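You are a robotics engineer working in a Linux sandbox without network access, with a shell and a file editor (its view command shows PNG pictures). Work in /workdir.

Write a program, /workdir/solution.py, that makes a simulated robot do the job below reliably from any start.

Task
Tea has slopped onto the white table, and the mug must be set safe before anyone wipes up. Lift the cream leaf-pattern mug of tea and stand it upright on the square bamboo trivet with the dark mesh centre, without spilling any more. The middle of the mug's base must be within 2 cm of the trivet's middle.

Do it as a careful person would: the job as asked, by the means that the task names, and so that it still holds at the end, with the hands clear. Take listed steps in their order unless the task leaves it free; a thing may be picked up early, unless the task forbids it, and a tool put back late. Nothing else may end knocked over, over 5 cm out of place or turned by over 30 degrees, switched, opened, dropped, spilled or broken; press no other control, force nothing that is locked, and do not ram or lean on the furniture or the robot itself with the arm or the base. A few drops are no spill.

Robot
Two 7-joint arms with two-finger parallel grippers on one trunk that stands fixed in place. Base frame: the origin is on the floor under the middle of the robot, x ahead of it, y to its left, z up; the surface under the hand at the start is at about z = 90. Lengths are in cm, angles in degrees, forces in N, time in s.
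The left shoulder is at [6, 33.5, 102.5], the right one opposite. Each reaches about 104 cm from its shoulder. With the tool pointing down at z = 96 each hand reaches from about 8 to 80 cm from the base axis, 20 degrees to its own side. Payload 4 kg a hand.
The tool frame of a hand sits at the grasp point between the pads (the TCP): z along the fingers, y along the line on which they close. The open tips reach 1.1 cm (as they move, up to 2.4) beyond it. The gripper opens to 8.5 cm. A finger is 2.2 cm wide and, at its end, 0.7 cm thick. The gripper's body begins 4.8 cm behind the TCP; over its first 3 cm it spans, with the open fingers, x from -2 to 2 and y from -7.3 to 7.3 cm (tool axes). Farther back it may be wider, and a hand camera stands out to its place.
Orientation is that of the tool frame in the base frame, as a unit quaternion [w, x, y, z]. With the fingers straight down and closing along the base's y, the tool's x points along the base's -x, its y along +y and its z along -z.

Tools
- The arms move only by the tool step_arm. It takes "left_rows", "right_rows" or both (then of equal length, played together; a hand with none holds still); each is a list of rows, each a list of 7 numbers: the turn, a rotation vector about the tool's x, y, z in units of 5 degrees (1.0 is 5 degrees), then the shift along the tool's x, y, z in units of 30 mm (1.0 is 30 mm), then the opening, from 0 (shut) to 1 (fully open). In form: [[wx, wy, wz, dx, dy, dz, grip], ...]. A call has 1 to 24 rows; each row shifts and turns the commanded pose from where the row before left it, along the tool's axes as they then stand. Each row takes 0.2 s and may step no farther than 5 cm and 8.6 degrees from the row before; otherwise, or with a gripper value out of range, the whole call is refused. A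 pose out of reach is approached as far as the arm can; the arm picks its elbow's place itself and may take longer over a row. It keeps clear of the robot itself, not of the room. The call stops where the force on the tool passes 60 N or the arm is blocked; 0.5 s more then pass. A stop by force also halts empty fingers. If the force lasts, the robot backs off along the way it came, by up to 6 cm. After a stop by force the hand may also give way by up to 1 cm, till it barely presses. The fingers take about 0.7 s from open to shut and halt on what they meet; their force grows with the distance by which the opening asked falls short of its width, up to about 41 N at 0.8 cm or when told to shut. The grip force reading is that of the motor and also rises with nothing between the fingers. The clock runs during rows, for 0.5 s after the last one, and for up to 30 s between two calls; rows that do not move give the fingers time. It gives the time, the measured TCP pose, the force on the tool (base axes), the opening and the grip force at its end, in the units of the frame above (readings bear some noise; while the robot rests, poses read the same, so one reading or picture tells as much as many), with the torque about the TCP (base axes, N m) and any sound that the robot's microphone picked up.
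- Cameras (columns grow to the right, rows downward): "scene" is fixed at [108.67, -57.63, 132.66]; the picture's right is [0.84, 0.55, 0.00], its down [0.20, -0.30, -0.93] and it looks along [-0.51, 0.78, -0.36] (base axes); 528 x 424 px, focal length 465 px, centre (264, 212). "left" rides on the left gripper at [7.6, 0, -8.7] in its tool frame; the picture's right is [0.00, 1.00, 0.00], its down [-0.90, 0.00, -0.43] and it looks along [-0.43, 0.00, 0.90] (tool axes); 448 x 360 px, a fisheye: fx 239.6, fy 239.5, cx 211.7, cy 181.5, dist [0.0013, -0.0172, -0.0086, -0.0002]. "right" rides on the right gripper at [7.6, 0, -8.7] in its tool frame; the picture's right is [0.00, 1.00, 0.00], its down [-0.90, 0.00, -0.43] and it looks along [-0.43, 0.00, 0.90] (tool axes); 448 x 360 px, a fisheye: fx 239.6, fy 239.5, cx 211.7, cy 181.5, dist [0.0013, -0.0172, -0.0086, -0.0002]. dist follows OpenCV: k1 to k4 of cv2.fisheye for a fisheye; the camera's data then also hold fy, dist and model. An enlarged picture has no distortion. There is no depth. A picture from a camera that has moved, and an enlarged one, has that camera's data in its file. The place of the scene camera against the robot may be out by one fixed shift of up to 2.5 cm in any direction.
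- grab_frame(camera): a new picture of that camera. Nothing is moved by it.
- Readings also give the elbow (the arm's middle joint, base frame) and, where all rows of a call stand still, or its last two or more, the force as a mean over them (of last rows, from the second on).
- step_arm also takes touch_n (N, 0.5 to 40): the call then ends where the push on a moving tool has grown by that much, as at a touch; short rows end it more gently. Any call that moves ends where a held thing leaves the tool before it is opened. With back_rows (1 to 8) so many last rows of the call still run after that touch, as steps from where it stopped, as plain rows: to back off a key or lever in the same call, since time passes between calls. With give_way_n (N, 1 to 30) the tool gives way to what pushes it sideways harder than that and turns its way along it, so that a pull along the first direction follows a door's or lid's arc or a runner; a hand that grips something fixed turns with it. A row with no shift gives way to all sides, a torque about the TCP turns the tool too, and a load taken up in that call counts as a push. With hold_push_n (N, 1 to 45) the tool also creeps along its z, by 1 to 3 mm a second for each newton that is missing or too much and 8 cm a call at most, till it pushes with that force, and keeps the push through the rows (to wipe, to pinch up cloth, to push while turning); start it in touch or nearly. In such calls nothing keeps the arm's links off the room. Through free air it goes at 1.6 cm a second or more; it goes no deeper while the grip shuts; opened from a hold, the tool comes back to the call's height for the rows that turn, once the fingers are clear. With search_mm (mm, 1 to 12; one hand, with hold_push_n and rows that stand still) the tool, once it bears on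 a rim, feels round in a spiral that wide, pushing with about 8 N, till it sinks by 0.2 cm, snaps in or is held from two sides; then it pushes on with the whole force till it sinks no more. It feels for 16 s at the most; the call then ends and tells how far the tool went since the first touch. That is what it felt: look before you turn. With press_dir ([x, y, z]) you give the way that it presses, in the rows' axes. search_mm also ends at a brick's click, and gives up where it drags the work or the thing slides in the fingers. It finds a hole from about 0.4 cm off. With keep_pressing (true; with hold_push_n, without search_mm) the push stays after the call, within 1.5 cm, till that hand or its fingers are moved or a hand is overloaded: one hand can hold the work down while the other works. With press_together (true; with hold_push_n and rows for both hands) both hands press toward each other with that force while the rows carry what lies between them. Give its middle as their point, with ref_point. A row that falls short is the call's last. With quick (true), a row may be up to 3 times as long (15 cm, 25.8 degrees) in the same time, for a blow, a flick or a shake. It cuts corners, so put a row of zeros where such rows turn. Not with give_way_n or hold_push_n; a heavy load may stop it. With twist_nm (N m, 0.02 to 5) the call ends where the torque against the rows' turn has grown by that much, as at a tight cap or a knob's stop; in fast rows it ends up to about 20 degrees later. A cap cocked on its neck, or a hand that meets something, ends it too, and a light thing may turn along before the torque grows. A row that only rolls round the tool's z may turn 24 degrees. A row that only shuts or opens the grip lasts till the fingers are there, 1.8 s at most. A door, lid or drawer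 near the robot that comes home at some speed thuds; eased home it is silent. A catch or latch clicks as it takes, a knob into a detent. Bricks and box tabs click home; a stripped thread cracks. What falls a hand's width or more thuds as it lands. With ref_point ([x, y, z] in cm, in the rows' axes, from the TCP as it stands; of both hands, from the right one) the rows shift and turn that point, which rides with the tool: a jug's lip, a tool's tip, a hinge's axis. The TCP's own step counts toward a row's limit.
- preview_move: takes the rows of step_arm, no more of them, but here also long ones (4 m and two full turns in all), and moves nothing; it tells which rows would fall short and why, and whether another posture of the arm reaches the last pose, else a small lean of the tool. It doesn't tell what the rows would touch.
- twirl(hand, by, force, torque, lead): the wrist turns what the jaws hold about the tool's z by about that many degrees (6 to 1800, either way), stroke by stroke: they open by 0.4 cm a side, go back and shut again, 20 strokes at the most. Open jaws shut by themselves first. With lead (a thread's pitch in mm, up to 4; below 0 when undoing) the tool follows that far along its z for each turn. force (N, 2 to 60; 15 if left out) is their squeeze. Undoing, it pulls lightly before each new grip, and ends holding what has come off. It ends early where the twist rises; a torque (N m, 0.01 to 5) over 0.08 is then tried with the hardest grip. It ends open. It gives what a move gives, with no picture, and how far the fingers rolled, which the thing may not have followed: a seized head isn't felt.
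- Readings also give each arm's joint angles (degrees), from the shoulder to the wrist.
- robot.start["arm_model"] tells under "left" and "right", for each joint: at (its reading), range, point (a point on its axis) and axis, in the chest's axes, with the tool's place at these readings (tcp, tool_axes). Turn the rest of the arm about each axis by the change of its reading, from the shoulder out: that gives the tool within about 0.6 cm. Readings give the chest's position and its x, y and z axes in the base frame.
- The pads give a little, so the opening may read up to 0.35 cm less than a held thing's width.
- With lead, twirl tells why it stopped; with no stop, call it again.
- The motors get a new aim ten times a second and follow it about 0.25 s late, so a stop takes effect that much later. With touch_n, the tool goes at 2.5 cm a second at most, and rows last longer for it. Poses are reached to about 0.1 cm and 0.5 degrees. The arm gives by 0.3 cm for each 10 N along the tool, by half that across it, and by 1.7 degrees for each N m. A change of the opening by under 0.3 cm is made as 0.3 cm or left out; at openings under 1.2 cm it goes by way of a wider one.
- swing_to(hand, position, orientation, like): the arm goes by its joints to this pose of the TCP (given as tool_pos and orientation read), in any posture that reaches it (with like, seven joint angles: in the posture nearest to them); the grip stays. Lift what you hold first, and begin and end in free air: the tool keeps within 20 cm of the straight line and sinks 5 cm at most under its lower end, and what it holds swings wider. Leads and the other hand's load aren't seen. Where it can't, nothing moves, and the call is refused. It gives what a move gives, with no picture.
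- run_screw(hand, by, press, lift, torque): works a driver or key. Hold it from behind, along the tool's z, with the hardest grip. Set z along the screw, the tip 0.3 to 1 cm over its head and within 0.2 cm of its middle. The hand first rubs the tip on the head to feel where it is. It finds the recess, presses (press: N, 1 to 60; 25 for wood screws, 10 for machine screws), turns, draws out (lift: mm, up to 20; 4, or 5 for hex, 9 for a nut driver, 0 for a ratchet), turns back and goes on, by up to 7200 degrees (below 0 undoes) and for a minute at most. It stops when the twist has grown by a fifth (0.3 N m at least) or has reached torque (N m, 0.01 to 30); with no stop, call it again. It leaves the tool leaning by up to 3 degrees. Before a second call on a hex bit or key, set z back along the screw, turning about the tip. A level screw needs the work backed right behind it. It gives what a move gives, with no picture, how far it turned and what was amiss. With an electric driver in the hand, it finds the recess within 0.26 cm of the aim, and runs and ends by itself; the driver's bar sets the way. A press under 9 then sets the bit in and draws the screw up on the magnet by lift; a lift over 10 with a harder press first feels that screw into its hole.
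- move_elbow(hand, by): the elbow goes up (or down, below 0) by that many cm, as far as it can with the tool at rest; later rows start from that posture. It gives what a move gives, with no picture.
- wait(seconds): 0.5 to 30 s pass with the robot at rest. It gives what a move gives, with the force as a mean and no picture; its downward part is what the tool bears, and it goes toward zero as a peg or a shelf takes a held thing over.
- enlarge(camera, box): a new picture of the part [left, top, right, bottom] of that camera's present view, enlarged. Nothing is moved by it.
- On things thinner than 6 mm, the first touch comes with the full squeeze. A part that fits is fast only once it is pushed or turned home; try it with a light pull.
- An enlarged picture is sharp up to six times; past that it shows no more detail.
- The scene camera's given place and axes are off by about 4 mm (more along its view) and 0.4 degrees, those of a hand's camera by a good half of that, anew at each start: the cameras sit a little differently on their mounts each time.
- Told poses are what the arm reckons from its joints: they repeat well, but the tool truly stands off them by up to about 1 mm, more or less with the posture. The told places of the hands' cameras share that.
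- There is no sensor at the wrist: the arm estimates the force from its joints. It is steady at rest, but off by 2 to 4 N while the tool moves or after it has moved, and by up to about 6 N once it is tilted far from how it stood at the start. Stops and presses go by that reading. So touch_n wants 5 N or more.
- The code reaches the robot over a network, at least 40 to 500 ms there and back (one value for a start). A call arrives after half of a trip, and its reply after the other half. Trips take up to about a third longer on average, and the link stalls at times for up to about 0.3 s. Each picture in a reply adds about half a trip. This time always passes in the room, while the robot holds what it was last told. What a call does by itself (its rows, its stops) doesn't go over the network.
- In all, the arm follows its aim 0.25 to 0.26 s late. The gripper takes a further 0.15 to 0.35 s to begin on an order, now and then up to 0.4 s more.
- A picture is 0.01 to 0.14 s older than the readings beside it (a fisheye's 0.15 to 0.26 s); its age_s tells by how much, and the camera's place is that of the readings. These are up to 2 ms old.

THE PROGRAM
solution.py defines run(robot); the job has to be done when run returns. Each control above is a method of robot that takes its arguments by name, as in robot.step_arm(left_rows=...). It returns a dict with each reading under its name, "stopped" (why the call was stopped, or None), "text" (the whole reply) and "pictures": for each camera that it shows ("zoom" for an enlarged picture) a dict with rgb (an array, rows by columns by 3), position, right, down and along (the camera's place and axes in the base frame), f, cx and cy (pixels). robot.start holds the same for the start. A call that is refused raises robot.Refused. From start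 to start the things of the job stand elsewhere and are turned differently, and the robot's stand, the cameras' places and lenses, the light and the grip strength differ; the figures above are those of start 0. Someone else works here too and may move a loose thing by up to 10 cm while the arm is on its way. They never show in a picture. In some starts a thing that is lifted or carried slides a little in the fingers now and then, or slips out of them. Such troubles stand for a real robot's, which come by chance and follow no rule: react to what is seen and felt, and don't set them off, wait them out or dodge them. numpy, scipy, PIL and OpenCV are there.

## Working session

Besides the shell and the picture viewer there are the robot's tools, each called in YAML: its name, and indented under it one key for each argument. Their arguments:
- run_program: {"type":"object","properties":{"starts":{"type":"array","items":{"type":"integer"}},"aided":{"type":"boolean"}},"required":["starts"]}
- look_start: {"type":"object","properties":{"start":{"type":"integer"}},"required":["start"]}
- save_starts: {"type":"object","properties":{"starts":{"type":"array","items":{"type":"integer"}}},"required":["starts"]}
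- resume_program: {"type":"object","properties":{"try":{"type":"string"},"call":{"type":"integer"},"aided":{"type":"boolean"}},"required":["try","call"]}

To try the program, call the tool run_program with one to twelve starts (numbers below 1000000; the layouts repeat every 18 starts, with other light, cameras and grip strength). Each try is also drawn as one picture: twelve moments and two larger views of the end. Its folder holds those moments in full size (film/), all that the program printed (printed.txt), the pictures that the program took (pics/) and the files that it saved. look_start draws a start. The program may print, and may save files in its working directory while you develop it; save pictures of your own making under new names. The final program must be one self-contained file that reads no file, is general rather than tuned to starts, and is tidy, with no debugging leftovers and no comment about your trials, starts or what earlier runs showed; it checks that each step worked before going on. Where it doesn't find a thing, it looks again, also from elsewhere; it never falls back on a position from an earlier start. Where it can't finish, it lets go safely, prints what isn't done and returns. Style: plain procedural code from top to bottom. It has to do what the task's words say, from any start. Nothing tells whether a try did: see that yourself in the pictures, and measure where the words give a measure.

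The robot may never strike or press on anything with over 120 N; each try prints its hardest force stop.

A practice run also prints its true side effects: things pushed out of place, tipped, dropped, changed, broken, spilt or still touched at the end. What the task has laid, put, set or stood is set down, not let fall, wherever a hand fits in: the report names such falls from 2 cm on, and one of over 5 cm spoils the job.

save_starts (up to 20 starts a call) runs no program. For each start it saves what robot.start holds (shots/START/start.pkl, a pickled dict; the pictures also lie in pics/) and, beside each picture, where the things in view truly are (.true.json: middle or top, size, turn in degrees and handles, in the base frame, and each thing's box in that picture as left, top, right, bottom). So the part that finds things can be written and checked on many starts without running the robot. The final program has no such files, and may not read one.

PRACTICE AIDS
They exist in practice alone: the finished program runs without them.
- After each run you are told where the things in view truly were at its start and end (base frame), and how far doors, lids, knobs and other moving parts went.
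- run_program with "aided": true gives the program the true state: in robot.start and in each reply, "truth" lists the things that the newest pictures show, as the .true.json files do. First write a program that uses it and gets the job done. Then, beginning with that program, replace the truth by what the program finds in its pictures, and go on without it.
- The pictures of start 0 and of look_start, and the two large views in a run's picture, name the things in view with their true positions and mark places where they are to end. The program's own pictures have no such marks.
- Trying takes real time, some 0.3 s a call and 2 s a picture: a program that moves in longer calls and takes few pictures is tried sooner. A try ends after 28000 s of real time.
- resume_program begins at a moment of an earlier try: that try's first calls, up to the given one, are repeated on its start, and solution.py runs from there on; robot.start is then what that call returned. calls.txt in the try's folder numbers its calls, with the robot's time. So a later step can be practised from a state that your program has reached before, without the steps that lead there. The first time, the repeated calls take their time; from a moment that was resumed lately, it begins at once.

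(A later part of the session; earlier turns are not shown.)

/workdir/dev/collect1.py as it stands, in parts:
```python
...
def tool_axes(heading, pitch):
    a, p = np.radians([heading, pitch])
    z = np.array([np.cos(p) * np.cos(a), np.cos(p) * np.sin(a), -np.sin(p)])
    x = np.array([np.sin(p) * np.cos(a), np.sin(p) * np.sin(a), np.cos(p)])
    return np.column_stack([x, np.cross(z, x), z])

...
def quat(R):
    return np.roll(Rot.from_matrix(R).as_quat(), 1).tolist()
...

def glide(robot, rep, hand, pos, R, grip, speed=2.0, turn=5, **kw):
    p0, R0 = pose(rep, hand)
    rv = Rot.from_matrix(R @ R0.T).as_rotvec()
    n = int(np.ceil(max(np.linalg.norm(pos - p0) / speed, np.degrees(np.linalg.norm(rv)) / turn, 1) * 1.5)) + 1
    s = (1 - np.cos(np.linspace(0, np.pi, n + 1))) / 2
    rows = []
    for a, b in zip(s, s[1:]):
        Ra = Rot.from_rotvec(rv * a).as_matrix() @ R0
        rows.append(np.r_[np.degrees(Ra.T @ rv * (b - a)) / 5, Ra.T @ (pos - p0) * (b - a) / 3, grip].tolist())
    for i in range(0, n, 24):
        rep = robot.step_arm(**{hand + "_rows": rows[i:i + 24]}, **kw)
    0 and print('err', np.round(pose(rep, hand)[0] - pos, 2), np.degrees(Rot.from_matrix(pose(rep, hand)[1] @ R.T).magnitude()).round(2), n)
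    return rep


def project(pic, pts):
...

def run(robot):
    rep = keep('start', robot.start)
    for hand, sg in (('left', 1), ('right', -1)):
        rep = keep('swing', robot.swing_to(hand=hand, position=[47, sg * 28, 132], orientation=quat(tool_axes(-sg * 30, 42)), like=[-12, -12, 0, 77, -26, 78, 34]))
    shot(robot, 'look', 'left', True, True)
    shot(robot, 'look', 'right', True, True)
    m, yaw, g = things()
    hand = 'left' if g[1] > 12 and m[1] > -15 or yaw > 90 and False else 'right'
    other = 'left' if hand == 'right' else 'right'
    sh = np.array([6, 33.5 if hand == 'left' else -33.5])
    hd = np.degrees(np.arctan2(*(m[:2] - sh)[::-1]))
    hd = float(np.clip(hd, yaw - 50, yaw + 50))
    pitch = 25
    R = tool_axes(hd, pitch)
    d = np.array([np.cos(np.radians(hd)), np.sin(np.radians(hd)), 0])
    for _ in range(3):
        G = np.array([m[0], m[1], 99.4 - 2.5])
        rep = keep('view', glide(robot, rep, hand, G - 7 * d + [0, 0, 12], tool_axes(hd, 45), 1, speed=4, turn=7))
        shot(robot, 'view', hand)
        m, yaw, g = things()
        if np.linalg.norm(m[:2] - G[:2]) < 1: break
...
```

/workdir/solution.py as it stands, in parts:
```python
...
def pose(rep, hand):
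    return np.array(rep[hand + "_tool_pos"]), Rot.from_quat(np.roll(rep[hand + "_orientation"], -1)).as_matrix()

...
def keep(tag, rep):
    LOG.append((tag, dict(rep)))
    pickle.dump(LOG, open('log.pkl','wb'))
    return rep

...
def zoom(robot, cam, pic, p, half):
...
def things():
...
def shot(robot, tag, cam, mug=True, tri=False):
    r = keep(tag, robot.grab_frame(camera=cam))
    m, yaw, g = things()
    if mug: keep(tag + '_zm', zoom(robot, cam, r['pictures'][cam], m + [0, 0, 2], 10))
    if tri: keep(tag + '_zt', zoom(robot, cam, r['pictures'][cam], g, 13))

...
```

```bash
cd /workdir; cat > dev/showlog.py <<'E'
import pickle,sys,numpy as np
for tag,r in pickle.load(open(sys.argv[1]+'/log.pkl','rb')):
    h=sys.argv[2]
    if 't' not in r: continue
    m=[(np.round(np.array(t['centre'])-2.1*np.array([np.cos(np.radians(t['yaw'])),np.sin(np.radians(t['yaw'])),0]),1).tolist(),t['yaw'],t['tilt']) for t in r.get('truth',[]) if 'leaf' in t['name']]
    g=[t['top'] for t in r.get('truth',[]) if 'trivet' in t['name'] and 'top' in t]
    print(tag,r.get('t'),(r.get('stopped') or '')[:150],r.get(h+'_tool_pos'),'Fz',r.get(h+'_ft_force')[2],'w',r.get(h+'_width'),m,g, [int(x) for x in r[h+'_joint angles']] if len(sys.argv)>3 else '')
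E
python3 dev/showlog.py runs/003_start1 right 1|head -7;echo; python3 dev/showlog.py runs/003_start8 right 1|head -7; echo; python3 dev/showlog.py runs/003_start6 right; for i in 2 3 4 5 7; do python3 dev/showlog.py runs/003_start$i right | grep -E '^(at|shut|over|down)'; echo; done
```

```text
start 0.0  [39.34, -23.78, 112.68] Fz 0.0 w 8.51 [([43.6, -22.7, 94.7], 57.0, 0)] [[79.3, 7.8, 90.9]] [129, -29, 78, 88, 28, 97, 130]
swing 5.7  [39.34, -23.78, 112.68] Fz 0.2 w 8.51 [([43.6, -22.7, 94.7], 57.0, 0)] [[79.3, 7.8, 90.9]] [129, -29, 78, 88, 28, 97, 130]
swing 12.7  [47.0, -28.01, 131.99] Fz 1.4 w 8.51 [([43.6, -22.7, 94.7], 57.0, 0)] [[79.3, 7.8, 90.9]] [-6, -11, 7, 84, -31, 71, 44]
view 18.6  [36.9, -24.57, 108.88] Fz 1.8 w 8.51 [([43.6, -22.7, 94.7], 57.0, 0)] [[79.3, 7.8, 90.9]] [-11, -29, -10, 134, -30, 33, 35]
pre 21.9  [36.75, -24.6, 105.63] Fz 0.1 w 8.51 [([43.6, -22.7, 94.7], 57.0, 0)] [[79.3, 7.8, 90.9]] [-23, -30, -14, 144, -60, 29, 69]
at 24.1  [36.94, -24.56, 105.56] Fz 1.8 w 8.51 [([43.6, -22.7, 94.7], 57.0, 0)] [[79.3, 7.8, 90.9]] [-45, -34, -22, 144, -68, 43, 81]
shut 26.6  [36.94, -24.56, 105.54] Fz 1.6 w 0.0 [([43.6, -22.7, 94.7], 57.0, 0)] [[79.3, 7.8, 90.9]] [-44, -33, -22, 144, -68, 43, 81]

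start 0.0  [32.36, -19.13, 119.61] Fz 0.0 w 8.51 [([43.8, -18.4, 94.7], 57.0, 0)] [[76.1, 7.8, 90.9]] [26, -1, -1, 80, 0, 101, 152]
swing 5.8  [32.36, -19.12, 119.6] Fz 0.3 w 8.51 [([43.8, -18.4, 94.7], 57.0, 0)] [[76.1, 7.8, 90.9]] [26, -1, -1, 80, 0, 101, 152]
swing 11.9  [46.99, -27.99, 131.99] Fz 0.3 w 8.51 [([43.8, -18.4, 94.7], 57.0, 0)] [[76.1, 7.8, 90.9]] [-7, -11, 7, 84, -31, 71, 45]
view 15.4  [37.25, -20.92, 108.96] Fz 2.8 w 8.51 [([43.8, -18.4, 94.7], 57.0, 0)] [[76.1, 7.8, 90.9]] [-8, -27, -13, 133, -33, 32, 37]
pre 17.2  [37.04, -20.95, 105.23] Fz 1.5 w 8.51 [([43.8, -18.4, 94.7], 57.0, 0)] [[76.1, 7.8, 90.9]] [6, -25, -6, 145, -45, 13, 48]
at 18.5  [37.27, -20.94, 105.22] Fz 1.6 w 8.51 [([43.8, -18.4, 94.7], 57.0, 0)] [[76.1, 7.8, 90.9]] [-10, -26, -14, 144, -63, 21, 69]
shut 20.4  [37.27, -20.93, 105.27] Fz 1.4 w 0.0 [([43.8, -18.4, 94.7], 57.0, 0)] [[76.1, 7.8, 90.9]] [-10, -26, -14, 144, -63, 21, 68]

start 0.0  [40.28, -22.14, 117.83] Fz 0.0 w 8.53 [([61.6, -15.5, 94.7], 57.0, 0)] [[82.9, 13.7, 90.9]] 
swing 5.4  [40.28, -22.14, 117.84] Fz 0.6 w 8.53 [([61.6, -15.5, 94.7], 57.0, 0)] [[82.9, 13.7, 90.9]] 
swing 12.5  [47.0, -28.02, 132.0] Fz 0.2 w 8.53 [([61.6, -15.5, 94.7], 57.0, 0)] [[82.9, 13.7, 90.9]] 
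view 16.0  [54.99, -17.55, 108.9] Fz 1.2 w 8.53 [([61.6, -15.5, 94.7], 57.0, 0)] [[82.9, 13.7, 90.9]] 
pre 19.1  [54.36, -17.87, 96.93] Fz -0.6 w 8.53 [([61.6, -15.5, 94.7], 57.0, 0)] [[82.9, 13.7, 90.9]] 
at 23.1  [61.55, -15.48, 96.98] Fz -0.1 w 8.53 [([61.6, -15.5, 94.7], 57.0, 0)] [[82.9, 13.7, 90.9]] 
shut 24.9  [61.55, -15.48, 97.0] Fz 0.3 w 8.16 [([61.7, -15.5, 94.7], 57.0, 0)] [[82.9, 13.7, 90.9]] 
lift 27.2  [61.63, -15.56, 99.82] Fz -6.3 w 8.19 [([61.4, -15.6, 95.2], 54.0, 0)] [[82.9, 13.7, 90.9]] 
mid 30.9  [72.22, -0.95, 100.11] Fz 3.1 w 7.99 [([71.0, -1.5, 94.7], 74.0, 0)] [[82.9, 13.7, 90.9]] 
over 34.6  [82.93, 13.67, 100.17] Fz 6.0 w 7.99 [([81.7, 12.9, 94.7], 80.0, 1)] [[89.2, 22.0, 90.9]] 
down 36.9 stopped in row 6 (right hand): the force on the tool changed by as much as was asked; the commanded pose now lies on the row's line, as far along as t [82.92, 13.71, 100.16] Fz 1.5 w 7.99 [([81.8, 12.9, 94.7], 81.0, 1)] [[89.2, 22.1, 90.9]] 
open 37.9  [83.0, 13.82, 100.13] Fz -0.6 w 8.53 [([81.8, 12.9, 94.7], 81.0, 0)] [[89.3, 22.1, 90.9]] 
back 40.1  [76.14, 9.49, 100.16] Fz 0.1 w 8.53 [([81.8, 12.9, 94.7], 81.0, 0)] [[89.3, 22.1, 90.9]] 
up 42.9  [73.54, 7.94, 112.14] Fz -0.3 w 8.53 [([81.8, 12.9, 94.7], 81.0, 0)] [[89.3, 22.1, 90.9]] 
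at 25.1  [79.15, -34.95, 96.91] Fz 4.6 w 8.51 [([79.2, -35.1, 94.7], 57.0, 0)] [[95.7, -7.4, 90.9]] 
shut 27.2  [79.07, -35.03, 97.0] Fz 6.9 w 8.0 [([79.2, -35.1, 94.7], 57.0, 0)] [[95.7, -7.4, 90.9]] 
over 37.9  [95.7, -7.38, 99.97] Fz -0.9 w 8.0 [([95.9, -7.4, 97.7], 67.0, 0)] [[95.7, -7.4, 90.9]] 
down 42.2 stopped in row 14 (right hand): the force on the tool changed by as much as was asked; the commanded pose now lies on the row's line, as far along as  [95.71, -7.4, 97.89] Fz 2.1 w 8.0 [([95.8, -7.4, 95.6], 66.0, 0)] [[95.6, -7.4, 90.9]] 

at 23.9  [57.79, -33.87, 96.87] Fz 1.1 w 8.51 [([57.8, -33.9, 94.7], 57.0, 0)] [[88.1, -5.0, 90.9]] 
shut 25.7  [57.75, -33.9, 96.87] Fz 3.1 w 7.99 [([57.7, -33.8, 94.7], 57.0, 0)] [[88.1, -5.0, 90.9]] 
over 36.1  [88.0, -4.93, 99.95] Fz -4.3 w 7.99 [([88.0, -5.0, 97.8], 70.0, 0)] [[88.1, -5.0, 90.9]] 
down 39.9 stopped in row 14 (right hand): the force on the tool changed by as much as was asked; the commanded pose now lies on the row's line, as far along as  [88.03, -4.99, 97.84] Fz 0.5 w 7.99 [([88.0, -5.0, 95.7], 69.0, 1)] [[88.0, -5.0, 90.9]] 

at 30.3  [56.43, -12.07, 96.84] Fz 0.9 w 8.53 [([56.4, -12.1, 94.7], 57.0, 0)] [[98.4, -5.6, 90.9]] 
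shut 32.8  [56.39, -12.1, 96.86] Fz -0.7 w 8.15 [([56.4, -12.1, 94.7], 57.0, 0)] [[98.4, -5.6, 90.9]] 
over 44.7  [98.29, -5.61, 97.94] Fz -5.5 w 8.15 [([98.1, -5.4, 95.6], 51.0, 1)] [[98.4, -5.6, 90.9]] 
down 48.2  [98.43, -5.55, 97.89] Fz -4.8 w 8.15 [([98.3, -5.3, 95.6], 51.0, 1)] [[98.5, -5.6, 90.9]] 

at 30.1  [54.65, -17.38, 96.97] Fz 0.8 w 8.52 [([54.7, -17.4, 94.7], 57.0, 0)] [[83.2, -20.1, 90.9]] 
shut 32.5  [54.68, -17.34, 96.92] Fz -0.6 w 8.16 [([54.8, -17.4, 94.7], 56.0, 0)] [[83.2, -20.1, 90.9]] 
over 42.4  [83.15, -20.09, 99.97] Fz -5.5 w 8.16 [([83.3, -20.3, 97.8], 48.0, 0)] [[83.2, -20.1, 90.9]] 
down 47.8 stopped in row 15 (right hand): the force on the tool changed by as much as was asked; the commanded pose now lies on the row's line, as far along as  [83.19, -20.05, 97.81] Fz -3.7 w 8.16 [([83.4, -20.1, 95.6], 47.0, 0)] [[83.2, -20.1, 90.9]] 

at 22.9  [77.47, -26.33, 96.84] Fz -0.4 w 8.51 [([77.5, -26.4, 94.7], 57.0, 0)] [[88.6, 14.0, 90.9]] 
shut 24.7  [77.45, -26.35, 96.87] Fz -0.8 w 8.01 [([77.5, -26.4, 94.7], 57.0, 0)] [[88.6, 14.0, 90.9]] 
over 35.1  [88.57, 13.87, 97.84] Fz -3.5 w 8.01 [([88.5, 13.8, 95.6], 80.0, 1)] [[88.6, 14.1, 90.9]] 
down 36.9  [88.59, 14.05, 97.8] Fz -5.4 w 8.01 [([88.6, 14.0, 95.6], 80.0, 0)] [[88.6, 14.1, 90.9]] 
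```

View /workdir/runs/003_start6/film.png

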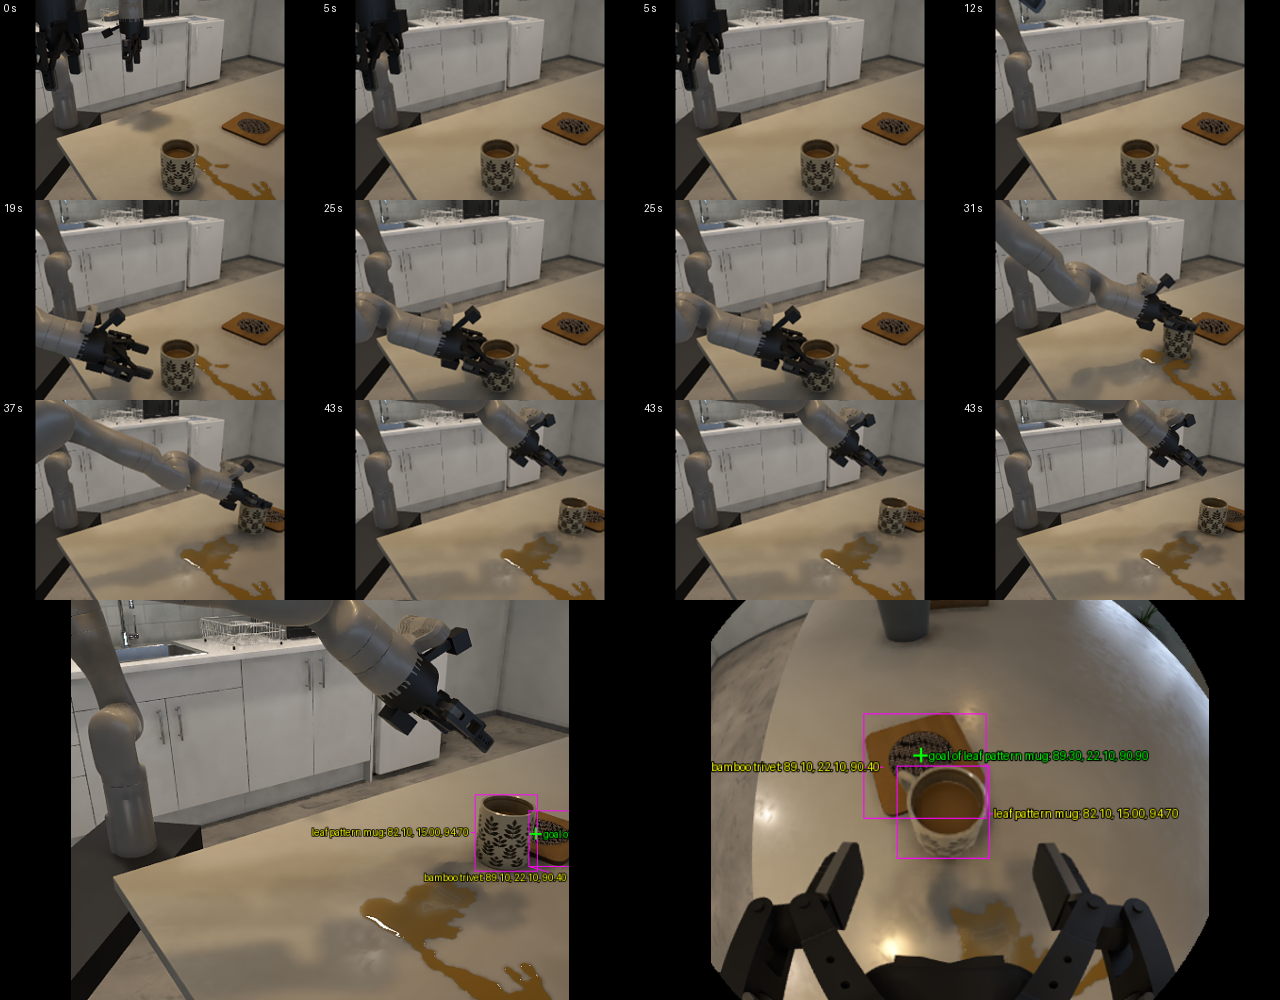

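```bash
cd /workdir; python3 dev/showlog.py runs/003_start4 right 1|sed -n 7,11p;echo; python3 dev/showlog.py runs/003_start7 right 1|sed -n 7,11p; python3 - <<'E'
import pickle,cv2,numpy as np
rows=[]
for st,h in((6,'right'),(7,'right')):
    L=pickle.load(open(f'runs/003_start{st}/log.pkl','rb'))
    ims=[]
    for tag,r in L:
        if tag in('view','pre','at','lift','mid','over') and h in r.get('pictures',{}):
            im=r['pictures'][h]['rgb'][:,:,::-1].copy(); cv2.putText(im,f'{st} {tag}',(5,25),0,0.8,(0,255,255),2); ims.append(im)
    rows+= [np.hstack(ims[:3]),np.hstack(ims[3:6])]
cv2.imwrite('v.png',np.vstack(rows))
L=pickle.load(open(f'runs/003_start7/log.pkl','rb'))
for tag,r in L:
    if tag in('over',) and 't' in r: print(r['text'])
E
```

```text
shut 32.8  [56.39, -12.1, 96.86] Fz -0.7 w 8.15 [([56.4, -12.1, 94.7], 57.0, 0)] [[98.4, -5.6, 90.9]] [-110, -53, -99, 137, -141, 71, 117]
lift 35.2  [56.39, -11.98, 99.92] Fz -6.9 w 8.15 [([56.4, -12.0, 97.7], 57.0, 0)] [[98.4, -5.6, 90.9]] [-106, -49, -94, 135, -135, 66, 114]
mid 40.0  [77.41, -8.85, 99.83] Fz -5.3 w 8.15 [([77.4, -8.8, 97.7], 54.0, 0)] [[98.4, -5.6, 90.9]] [-125, -59, -106, 97, -132, 49, 93]
over 44.7  [98.29, -5.61, 97.94] Fz -5.5 w 8.15 [([98.1, -5.4, 95.6], 51.0, 1)] [[98.4, -5.6, 90.9]] [-149, -74, -112, 39, -102, 32, 45]
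down 48.2  [98.43, -5.55, 97.89] Fz -4.8 w 8.15 [([98.3, -5.3, 95.6], 51.0, 1)] [[98.5, -5.6, 90.9]] [-149, -74, -113, 39, -104, 31, 47]

shut 24.7  [77.45, -26.35, 96.87] Fz -0.8 w 8.01 [([77.5, -26.4, 94.7], 57.0, 0)] [[88.6, 14.0, 90.9]] [-7, 39, -16, 106, -6, -30, 15]
lift 26.9  [77.43, -26.38, 99.92] Fz -7.4 w 8.01 [([77.5, -26.4, 97.8], 57.0, 0)] [[88.6, 14.0, 90.9]] [-6, 35, -16, 105, -7, -25, 15]
mid 31.0  [83.02, -6.15, 99.88] Fz -6.2 w 8.01 [([83.0, -6.1, 97.7], 68.0, 0)] [[88.6, 14.0, 90.9]] [14, 44, -8, 85, -16, -15, 20]
over 35.1  [88.57, 13.87, 97.84] Fz -3.5 w 8.01 [([88.5, 13.8, 95.6], 80.0, 1)] [[88.6, 14.1, 90.9]] [31, 62, 4, 46, -21, 7, 18]
down 36.9  [88.59, 14.05, 97.8] Fz -5.4 w 8.01 [([88.6, 14.0, 95.6], 80.0, 0)] [[88.6, 14.1, 90.9]] [30, 62, 3, 47, -21, 5, 19]
t: 35.1
left_tool_pos: [47.05, 28.02, 132.03]
left_orientation: [0.106, 0.883, -0.238, 0.391]
left_ft_force: [-1.9, 1.0, 3.0]
left_wrist_torque: [0.41, 0.21, -0.18]
left_width: 8.51
left_grasp_force: 0.0
left_joint angles: [-6.3, -11.2, 7.9, 84.5, -31.7, 71.8, 45.2]
left_elbow: [-2.1, 32.7, 143.8]
right_tool_pos: [88.57, 13.87, 97.84]
right_orientation: [-0.136, 0.82, 0.219, 0.511]
right_ft_force: [1.1, 0.2, -3.5]
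right_wrist_torque: [0.19, 0.24, 0.2]
right_width: 8.01
right_grasp_force: 30.3
right_joint angles: [31.0, 62.7, 4.8, 46.4, -21.9, 7.6, 18.3]
right_elbow: [38.3, -14.19, 121.7]
right joints allow a turn about the tool's z of: [220.0, -220.0]
chest position: [0.01, 0.01, 102.47]
chest axes: [[1.0, 0.0, -0.0001], [0.0, 1.0, 0.0], [0.0001, 0.0, 1.0]]
```

View /workdir/v.png

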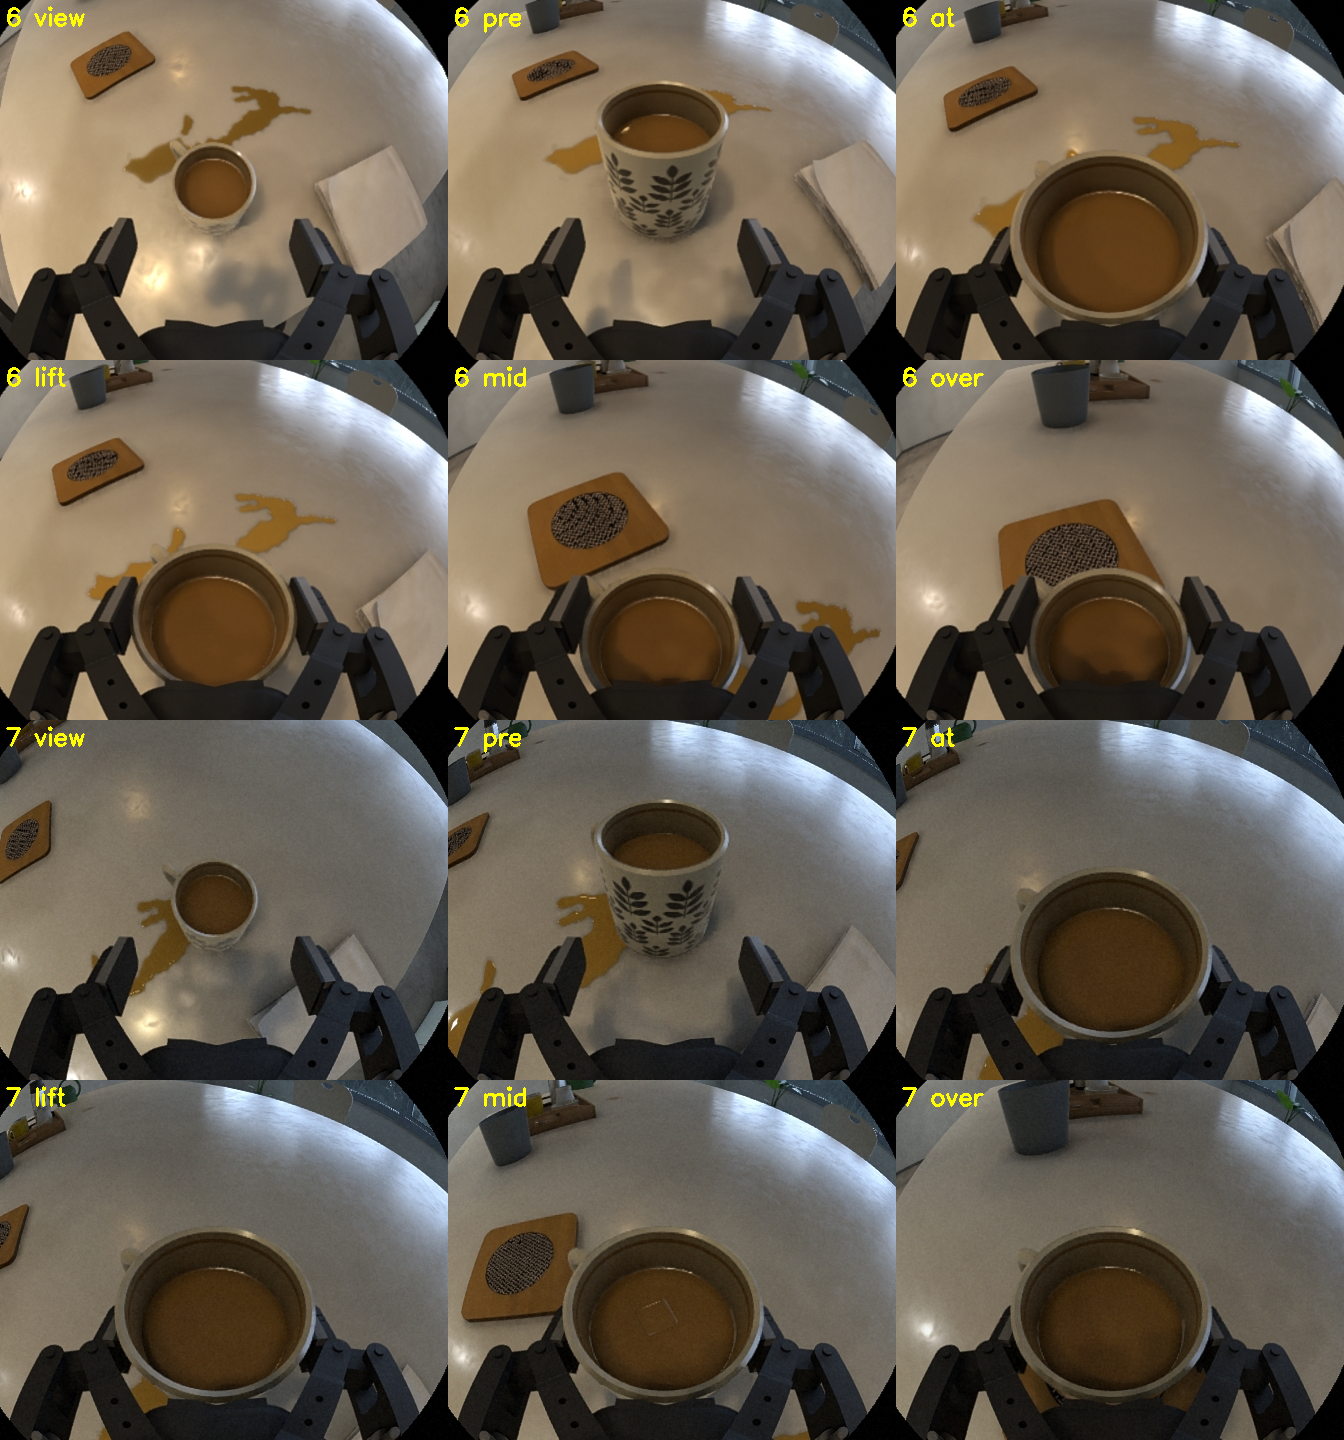

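```bash
cd /workdir; python3 - <<'E'
s=open('dev/collect1.py').read()
s=s[:s.index('def run(robot)')]
s=s.replace("def glide(robot, rep, hand, pos, R, grip, speed=2.0, turn=5, **kw):","def glide(robot, rep, hand, pos, R, grip, speed=2.0, turn=5, preview=False, **kw):")
s=s.replace("    for i in range(0, n, 24):","    if preview:\n        r=robot.preview_move(**{hand + '_rows': rows[:24]}); print({k:v for k,v in r.items() if k not in ('truth','pictures')})\n    for i in range(0, n, 24):")
s=s.replace("    0 and print('err'","    print(rep['stopped'], rep[hand+'_joint angles'], rep[hand+'_ft_force'], 'err'")
open('dev/base.py','w').write(s)
s+='''
def run(robot):
    rep = robot.start
    for hand, sg in (('left', 1), ('right', -1)):
        rep = robot.swing_to(hand=hand, position=[47, sg * 28, 132], orientation=quat(tool_axes(-sg * 30, 42)), like=[-12, -12, 0, 77, -26, 78, 34])
    hand='right'
    d=np.array([np.cos(.2),np.sin(.2),0])
    sh=np.array([6,-33.5,0])
    for pitch in (25,15):
      for r in (85,92,94,96,98,100,102,98,94):
        print(pitch,r)
        rep=glide(robot,rep,hand,sh+r*d+[0,0,103],tool_axes(11.5,pitch),1,speed=3,preview=r in(96,102))
'''
open('solution.py','w').write(s)
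E
```

```text
(no output)
```

run_program:
  starts: [3]

```text
start 3: the program ran to its end; ended at 47 s after 25 calls; force stops 0; side effects: none; picture: runs/004_start3/film.png
truly, at the start (base frame, cm): leaf pattern mug middle [58.9, -32.1, 94.7], turned 57.0 degrees; bamboo trivet top [88.1, -5.0, 90.9], turned 168.0 degrees
truly, at the end (base frame, cm): leaf pattern mug middle [58.9, -32.1, 94.7], turned 57.0 degrees; bamboo trivet top [88.1, -5.0, 90.9], turned 168.0 degrees; bamboo trivet middle [88.2, -4.9, 90.4], turned 172.0 degrees
25 85
None [2.9, 46.4, -15.1, 75.5, -43.9, -8.8, 52.7] [0.3, -0.8, 0.8] err [-0.12  0.13 -0.15] 0.31 28
25 92
None [15.6, 54.7, 11.4, 55.7, -52.7, 7.7, 45.0] [0.1, -1.4, 0.9] err [-0.01  0.04 -0.05] 0.21 5
25 94
None [17.5, 58.2, 18.5, 48.7, -52.3, 12.6, 38.8] [0.6, -2.4, 0.2] err [-0.05  0.02  0.05] 0.21 3
25 96
{'stopped': None, 'text': 'every row is in reach', 'every row is in reach': ''}
None [18.7, 62.8, 26.9, 40.1, -53.5, 18.4, 32.3] [-0.7, -1.3, 1.0] err [ 0.08 -0.09  0.04] 0.21 3
25 98
None [18.3, 67.3, 32.3, 31.0, -51.5, 22.4, 24.4] [-0.5, -1.8, 1.3] err [-0.03  0.07  0.03] 0.51 3
25 100
None [14.6, 74.6, 40.2, 12.3, -47.5, 31.5, 9.8] [-0.8, -1.3, 1.2] err [-0.01 -0.02 -0.1 ] 0.35 3
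25 102
{'stopped': None, 'text': 'right hand would fall short: row 2, 3 (row 2: joint 4 at its end (1 is at the shoulder); short by 1.1 cm and 0.0 degrees; no clear posture reaches the last pose from here)', 'right hand would fall short': 'row 2, 3 (row 2: joint 4 at its end (1 is at the shoulder); short by 1.1 cm and 0.0 degrees; no clear posture reaches the last pose from here)'}
None [11.8, 78.0, 45.0, 2.3, -46.9, 35.4, 2.3] [-0.3, 0.7, 2.2] err [-1.55 -0.44 -0.09] 0.07 3
25 98
None [18.5, 67.5, 34.0, 30.4, -53.5, 23.6, 24.5] [1.6, -0.5, 1.2] err [-0.03  0.1   0.  ] 0.16 3
25 94
None [18.2, 58.4, 20.4, 48.8, -57.0, 13.3, 42.1] [-0.1, -1.9, 2.0] err [ 0.   -0.    0.08] 0.08 3
15 85
None [-10.8, 54.8, -41.4, 81.7, -24.2, -30.3, 52.5] [0.7, -3.3, 1.7] err [-0.05 -0.04 -0.03] 0.31 6
15 92
None [-3.5, 60.3, -33.8, 62.9, -30.6, -19.5, 56.4] [-1.1, -1.3, -0.2] err [ 0.15 -0.04 -0.06] 0.3 5
15 94
None [-0.5, 61.3, -28.9, 57.2, -35.4, -15.3, 58.4] [-0.3, -1.8, 0.1] err [-0.08 -0.    0.07] 0.33 3
15 96
{'stopped': None, 'text': 'every row is in reach', 'every row is in reach': ''}
None [2.8, 63.4, -22.8, 50.0, -41.4, -10.3, 59.7] [-0.6, -1.8, 1.9] err [ 0.02  0.08 -0.07] 0.53 3
15 98
None [7.8, 65.1, -10.7, 42.9, -50.8, -4.7, 59.9] [-0.7, -2.3, 2.4] err [-0.07 -0.03  0.  ] 0.4 3
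15 100
None [13.6, 69.0, 11.3, 33.1, -60.1, 5.6, 50.6] [-0.8, -1.1, 1.1] err [0.03 0.06 0.1 ] 0.33 3
15 102
{'stopped': None, 'text': 'every row is in reach', 'every row is in reach': ''}
None [16.4, 75.6, 36.2, 20.7, -64.5, 14.0, 30.4] [0.4, -2.5, 0.7] err [ 0.01 -0.   -0.04] 0.37 3
15 98
None [6.4, 65.6, -14.7, 42.8, -52.6, -5.7, 65.4] [0.2, -0.2, 0.5] err [-0.02 -0.01  0.02] 0.36 4
15 94
None [-0.8, 61.7, -30.2, 56.7, -37.8, -15.5, 61.5] [0.7, -0.6, 2.2] err [0.02 0.03 0.02] 0.36 3
```

```bash
cd /workdir; sed -n 14,26p runs/003_start7/calls.txt; cp dev/base.py solution.py; cat >> solution.py <<'E'

def run(robot):
    rep = robot.start
    hand='right'
    d=np.array([np.cos(.5),np.sin(.5),0])
    sh=np.array([6,-33.5,0])
    rep=robot.wait(seconds=0.5)
    p,R=pose(rep,hand)
    rep=glide(robot,rep,hand,p+[0,0,4],R,0)
    for r in (85,90,92,94,95,96,97,98,99,94,90):
        print(r)
        rep=glide(robot,rep,hand,sh+r*d+[0,0,104],tool_axes(28.6,25),0,speed=1.5)
        rep=robot.wait(seconds=2)
        print('    ',rep['right_tool_pos'],rep['right_ft_force'],rep['right_elbow'])
E
```

```text
14 19.1 s enlarge
15 22.9 s step_arm
16 23.0 s grab_frame
17 24.7 s step_arm
18 26.9 s step_arm
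19 27.0 s grab_frame
20 31.0 s step_arm
21 31.1 s grab_frame
22 35.1 s step_arm
23 35.2 s grab_frame
24 35.4 s grab_frame
25 35.5 s enlarge
26 36.9 s step_arm
```

resume_program:
  try: "003_start7"
  call: 20
  aided: true

```text
start 7: the program ran to its end; ended at 90 s after 24 calls; force stops 0; side effects: tea mug is still touched; picture: runs/005_start7/film.png
truly, at the start (base frame, cm): leaf pattern mug middle [78.6, -24.6, 94.7], turned 57.0 degrees; bamboo trivet top [88.6, 14.0, 90.9], turned -65.0 degrees
truly, at the end (base frame, cm): leaf pattern mug middle [85.5, 11.7, 101.8], turned 79.0 degrees; bamboo trivet top [88.8, 14.1, 90.9], turned -65.0 degrees; bamboo trivet middle [88.6, 14.2, 90.4], turned -61.0 degrees
None [16.5, 40.9, -5.2, 83.0, -19.1, -9.6, 21.0] [0.9, 1.5, -7.6] err [0.04 0.08 0.08] 0.11 4
85
None [26.5, 44.4, -3.3, 75.2, -19.3, -4.5, 21.3] [1.0, 0.2, -6.8] err [-0.   -0.03 -0.11] 0.44 15
     [80.6, 7.18, 103.89] [0.9, 0.2, -6.8] [32.6, -20.41, 132.6]
90
None [28.0, 50.7, 0.0, 61.7, -20.0, 2.5, 20.1] [0.6, 0.5, -6.7] err [-0.03  0.    0.16] 0.41 7
     [84.95, 9.64, 104.15] [0.8, 0.5, -6.7] [35.0, -18.19, 129.11]
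92
None [29.4, 53.7, 3.2, 55.4, -20.4, 6.1, 18.8] [-0.1, 0.1, -6.8] err [-0.04  0.03  0.  ] 0.3 4
     [86.69, 10.65, 104.02] [0.0, 0.4, -6.6] [35.81, -16.82, 127.3]
94
None [30.9, 57.2, 7.5, 47.7, -21.2, 11.3, 15.7] [0.9, 0.4, -7.1] err [-0.   -0.01 -0.09] 0.58 4
     [88.48, 11.55, 103.98] [0.8, 0.4, -7.2] [36.58, -15.3, 125.19]
95
None [30.4, 59.3, 7.0, 44.3, -21.2, 12.4, 16.1] [0.3, -0.4, -6.9] err [ 0.04  0.   -0.61] 0.32 3
     [89.41, 12.06, 103.08] [0.3, -0.6, -6.7] [37.59, -15.1, 123.81]
96
stopped in row 3 (right hand): the arm was blocked; the commanded pose is now the measured one [31.3, 64.5, 9.6, 40.5, -20.8, 14.1, 13.7] [1.2, -0.7, -3.2] err [-0.08 -0.06 -6.08] 3.37 3
     [90.15, 12.5, 97.96] [0.1, 0.5, -4.2] [38.79, -13.71, 120.38]
97
stopped in row 8 (right hand): the arm was blocked; the commanded pose is now the measured one [31.0, 66.7, 10.2, 35.6, -20.0, 16.8, 11.8] [0.6, -0.2, -4.7] err [-0.11 -0.   -6.1 ] 3.28 8
     [91.01, 12.98, 97.91] [1.2, 0.2, -5.1] [39.4, -13.49, 119.1]
98
stopped in row 8 (right hand): the arm was blocked; the commanded pose is now the measured one [30.7, 69.2, 11.1, 29.8, -19.2, 20.0, 9.9] [1.8, 2.7, -4.7] err [-0.06 -0.04 -6.1 ] 3.31 8
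     [91.91, 13.4, 97.91] [1.3, 2.1, -4.5] [40.1, -13.41, 117.4]
99
stopped in row 8 (right hand): the arm was blocked; the commanded pose is now the measured one [30.3, 72.5, 12.4, 22.2, -18.3, 24.3, 7.3] [1.1, 1.2, -3.5] err [-0.01  0.01 -6.1 ] 3.29 8
     [92.85, 13.95, 97.91] [0.9, 1.1, -3.4] [41.02, -13.2, 115.0]
94
stopped in row 9 (right hand): the arm was blocked; the commanded pose is now the measured one [30.2, 60.8, 5.7, 47.7, -17.8, 11.0, 13.8] [1.5, 0.6, -6.4] err [-0.1  -0.06 -6.04] 4.09 9
     [88.37, 11.47, 97.91] [1.6, -0.3, -5.3] [38.01, -15.01, 123.0]
90
None [28.5, 50.9, 0.8, 61.4, -16.6, 2.9, 16.2] [1.1, 0.7, -7.1] err [ 0.06 -0.04 -0.1 ] 0.21 9
     [85.02, 9.63, 103.89] [1.2, 0.7, -7.2] [34.99, -17.9, 128.99]
```

```bash
cd /workdir; sed -i 's/^    print(rep\[.stopped.\], rep\[hand+._joint/    0 and print(rep["stopped"], rep[hand+'"'"'_joint/' dev/base.py; grep -n "0 and print" dev/base.py | cut -c1-120; cp dev/base.py solution.py; cat >> solution.py <<'E'

def run(robot):
    rep = keep('start', robot.start)
    for hand, sg in (('left', 1), ('right', -1)):
        rep = keep('swing', robot.swing_to(hand=hand, position=[42, sg * 45, 135], orientation=quat(tool_axes(-sg * 30, 40)), like=[-12, -12, 0, 77, -26, 78, 34]))
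        print(rep[hand+'_joint angles'])
    shot(robot, 'look', 'left', False)
    shot(robot, 'look', 'right', False)
    hand='right'
    hd=20
    d = np.array([np.cos(np.radians(hd)), np.sin(np.radians(hd)), 0])
    for pitch,h in ((25,3.5),(25,2.5),(45,2.5),(35,3.0),(20,3.5)):
        m,yaw,g=things()
        R=tool_axes(hd,pitch)
        G=np.array([m[0],m[1],99.4-h])
        rep=keep('pre',glide(robot,rep,hand,G-9*R[:,2]+[0,0,5],R,1,speed=3))
        rep=keep('pre',glide(robot,rep,hand,G-9*R[:,2]-d,R,1,speed=3))
        if h==3.5 and pitch==25:
            keep('side',robot.grab_frame(camera='scene'))
            keep('sidez',zoom(robot,'scene',rep.get('pictures',{}).get('scene',robot.start['pictures']['scene']),G-17*R[:,2],18))
            keep('fing',robot.grab_frame(camera='right'))
        out=[]
        for f in (-1,-0.5,0,0.4,0.8,1.2,1.6):
            rep=keep('in',glide(robot,rep,hand,G+f*d,R,1,speed=1))
            m2,_,_=things()
            out.append(round(float((pose(rep,hand)[0]-m2)@d),2))
        print(pitch,h,out)
        rep=keep('pre',glide(robot,rep,hand,G-9*R[:,2],R,1,speed=1))
E
```

```text
71:    0 and print(rep["stopped"], rep[hand+'_joint angles'], rep[hand+'_ft_force'], 'err', np.round(pose(rep, hand)[0] 
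```

run_program:
  starts: [15]
  aided: true

```text
start 15: the program ran to its end; ended at 106 s after 57 calls; force stops 0; side effects: tea mug was dragged, not carried; picture: runs/006_start15/film.png
truly, at the start (base frame, cm): leaf pattern mug middle [69.5, -13.8, 94.7], turned 57.0 degrees; bamboo trivet top [93.8, 5.8, 90.9], turned -42.0 degrees
truly, at the end (base frame, cm): leaf pattern mug middle [75.1, -11.6, 94.7], turned 59.0 degrees; bamboo trivet top [93.8, 5.8, 90.9], turned -42.0 degrees; paper napkin middle [72.1, -44.2, 91.2], its own corners [[72.4, -32.1, 91.1], [60.3, -41.8, 91.2], [71.7, -56.2, 91.0], [83.8, -46.6, 91.2]], 100% lying open; paper napkin middle [72.3, -43.9, 90.3], its own corners [[72.5, -31.8, 90.3], [60.5, -41.6, 90.3], [72.1, -55.9, 90.1], [84.1, -46.1, 90.3]], 100% lying open; paper napkin middle [72.2, -44.0, 90.8], its own corners [[72.4, -32.0, 90.8], [60.4, -41.9, 90.8], [72.1, -56.1, 90.7], [84.1, -46.2, 90.8]], 100% lying open; paper napkin middle [72.3, -44.3, 91.5], its own corners [[72.3, -32.8, 93.2], [60.5, -42.2, 91.4], [72.3, -56.3, 91.4], [84.2, -46.3, 91.5]], 100% lying open; paper napkin middle [72.7, -44.3, 91.3], its own corners [[72.5, -32.3, 91.3], [60.8, -42.4, 91.3], [72.9, -56.3, 91.2], [84.6, -46.2, 91.3]], 100% lying open; paper napkin middle [72.6, -44.1, 90.2], its own corners [[72.4, -32.1, 90.2], [60.7, -42.3, 90.1], [72.8, -56.1, 90.0], [84.5, -45.9, 90.2]], 100% lying open; paper napkin middle [72.6, -44.4, 91.0], its own corners [[72.7, -32.3, 91.0], [60.8, -42.3, 91.0], [72.6, -56.4, 90.9], [84.5, -46.4, 91.0]], 100% lying open; paper napkin middle [72.3, -44.4, 90.4], its own corners [[72.6, -32.3, 90.4], [60.5, -42.0, 90.4], [72.0, -56.4, 90.2], [84.1, -46.7,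 90.4]], 100% lying open; paper napkin middle [72.5, -44.5, 90.9], its own corners [[72.3, -32.4, 90.9], [60.6, -42.7, 90.9], [72.8, -56.5, 90.8], [84.4, -46.2, 90.9]], 100% lying open; paper napkin middle [72.5, -44.5, 90.7], its own corners [[72.3, -32.5, 90.7], [60.6, -42.7, 90.6], [72.7, -56.6, 90.5], [84.4, -46.4, 90.7]], 100% lying open; bamboo trivet middle [93.6, 5.8, 90.4], turned -38.0 degrees
[-17.1, -3.5, 37.0, 73.7, -48.4, 98.3, 71.9]
[-10.9, -3.7, 42.4, 73.4, -47.6, 98.1, 71.5]
25 3.5 [-0.93, -0.55, -0.09, -0.1, -0.08, -0.04, -0.13]
25 2.5 [-0.97, -0.48, -0.06, 0.25, 0.29, 0.29, 0.26]
45 2.5 [-0.93, -0.48, 0.04, 0.4, 0.78, 1.27, 1.59]
35 3.0 [-1.02, -0.43, -0.15, -0.12, -0.1, -0.11, -0.01]
20 3.5 [-1.02, -0.4, -0.06, 0.19, 0.18, 0.23, 0.18]
```

```bash
cd /workdir; cat > dev/t2.py <<'E'
import pickle,cv2,numpy as np,sys
sys.path.insert(0,'dev')
from base import *
L=pickle.load(open('runs/006_start15/log.pkl','rb'))
for i,(tag,r) in enumerate(L):
    if tag=='side': p,R=pose(L[i-1][1],'right')
    if tag=='sidez': z=r['pictures']['zoom']
    if tag=='fing': f=r['pictures']['right']
im=cv2.resize(z['rgb'][:,:,::-1],None,fx=1.6,fy=1.6)
im=(255*(im/255.)**0.6).astype(np.uint8)
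for zz in range(0,-31,-5):
    for xx in (-8,-4,0,4,8):
        u=project(z,p+R@[xx,0,zz])*1.6
        cv2.circle(im,(int(u[0]),int(u[1])),2,(0,255,0),-1)
        if xx==-8: cv2.putText(im,str(zz),(int(u[0]),int(u[1])+15),0,0.5,(0,255,255),1)
lk=np.vstack([r['pictures'][c]['rgb'][:,:,::-1] for tag,r in L if tag=='look' for c in r['pictures']])
H=720
im=cv2.resize(im,(im.shape[1]*H//im.shape[0],H))
ff=cv2.resize(f['rgb'][200:320,70:160,::-1],None,fx=6,fy=6,interpolation=cv2.INTER_CUBIC); ff=(255*(ff/255.)**0.6).astype(np.uint8)
for xx in(-1.1,1.1):
  for yy in(-4.25,-4.95):
    for zz in(1.1,-2.65):
        u=(project(f,p+R@[xx,yy,zz])-[70,200]+0.5)*6
        cv2.circle(ff,(int(u[0]),int(u[1])),2,(0,255,0),-1)
cv2.imwrite('v.png',np.hstack([im,lk,ff]))
E
python3 dev/t2.py
```

```text
(no output)
```

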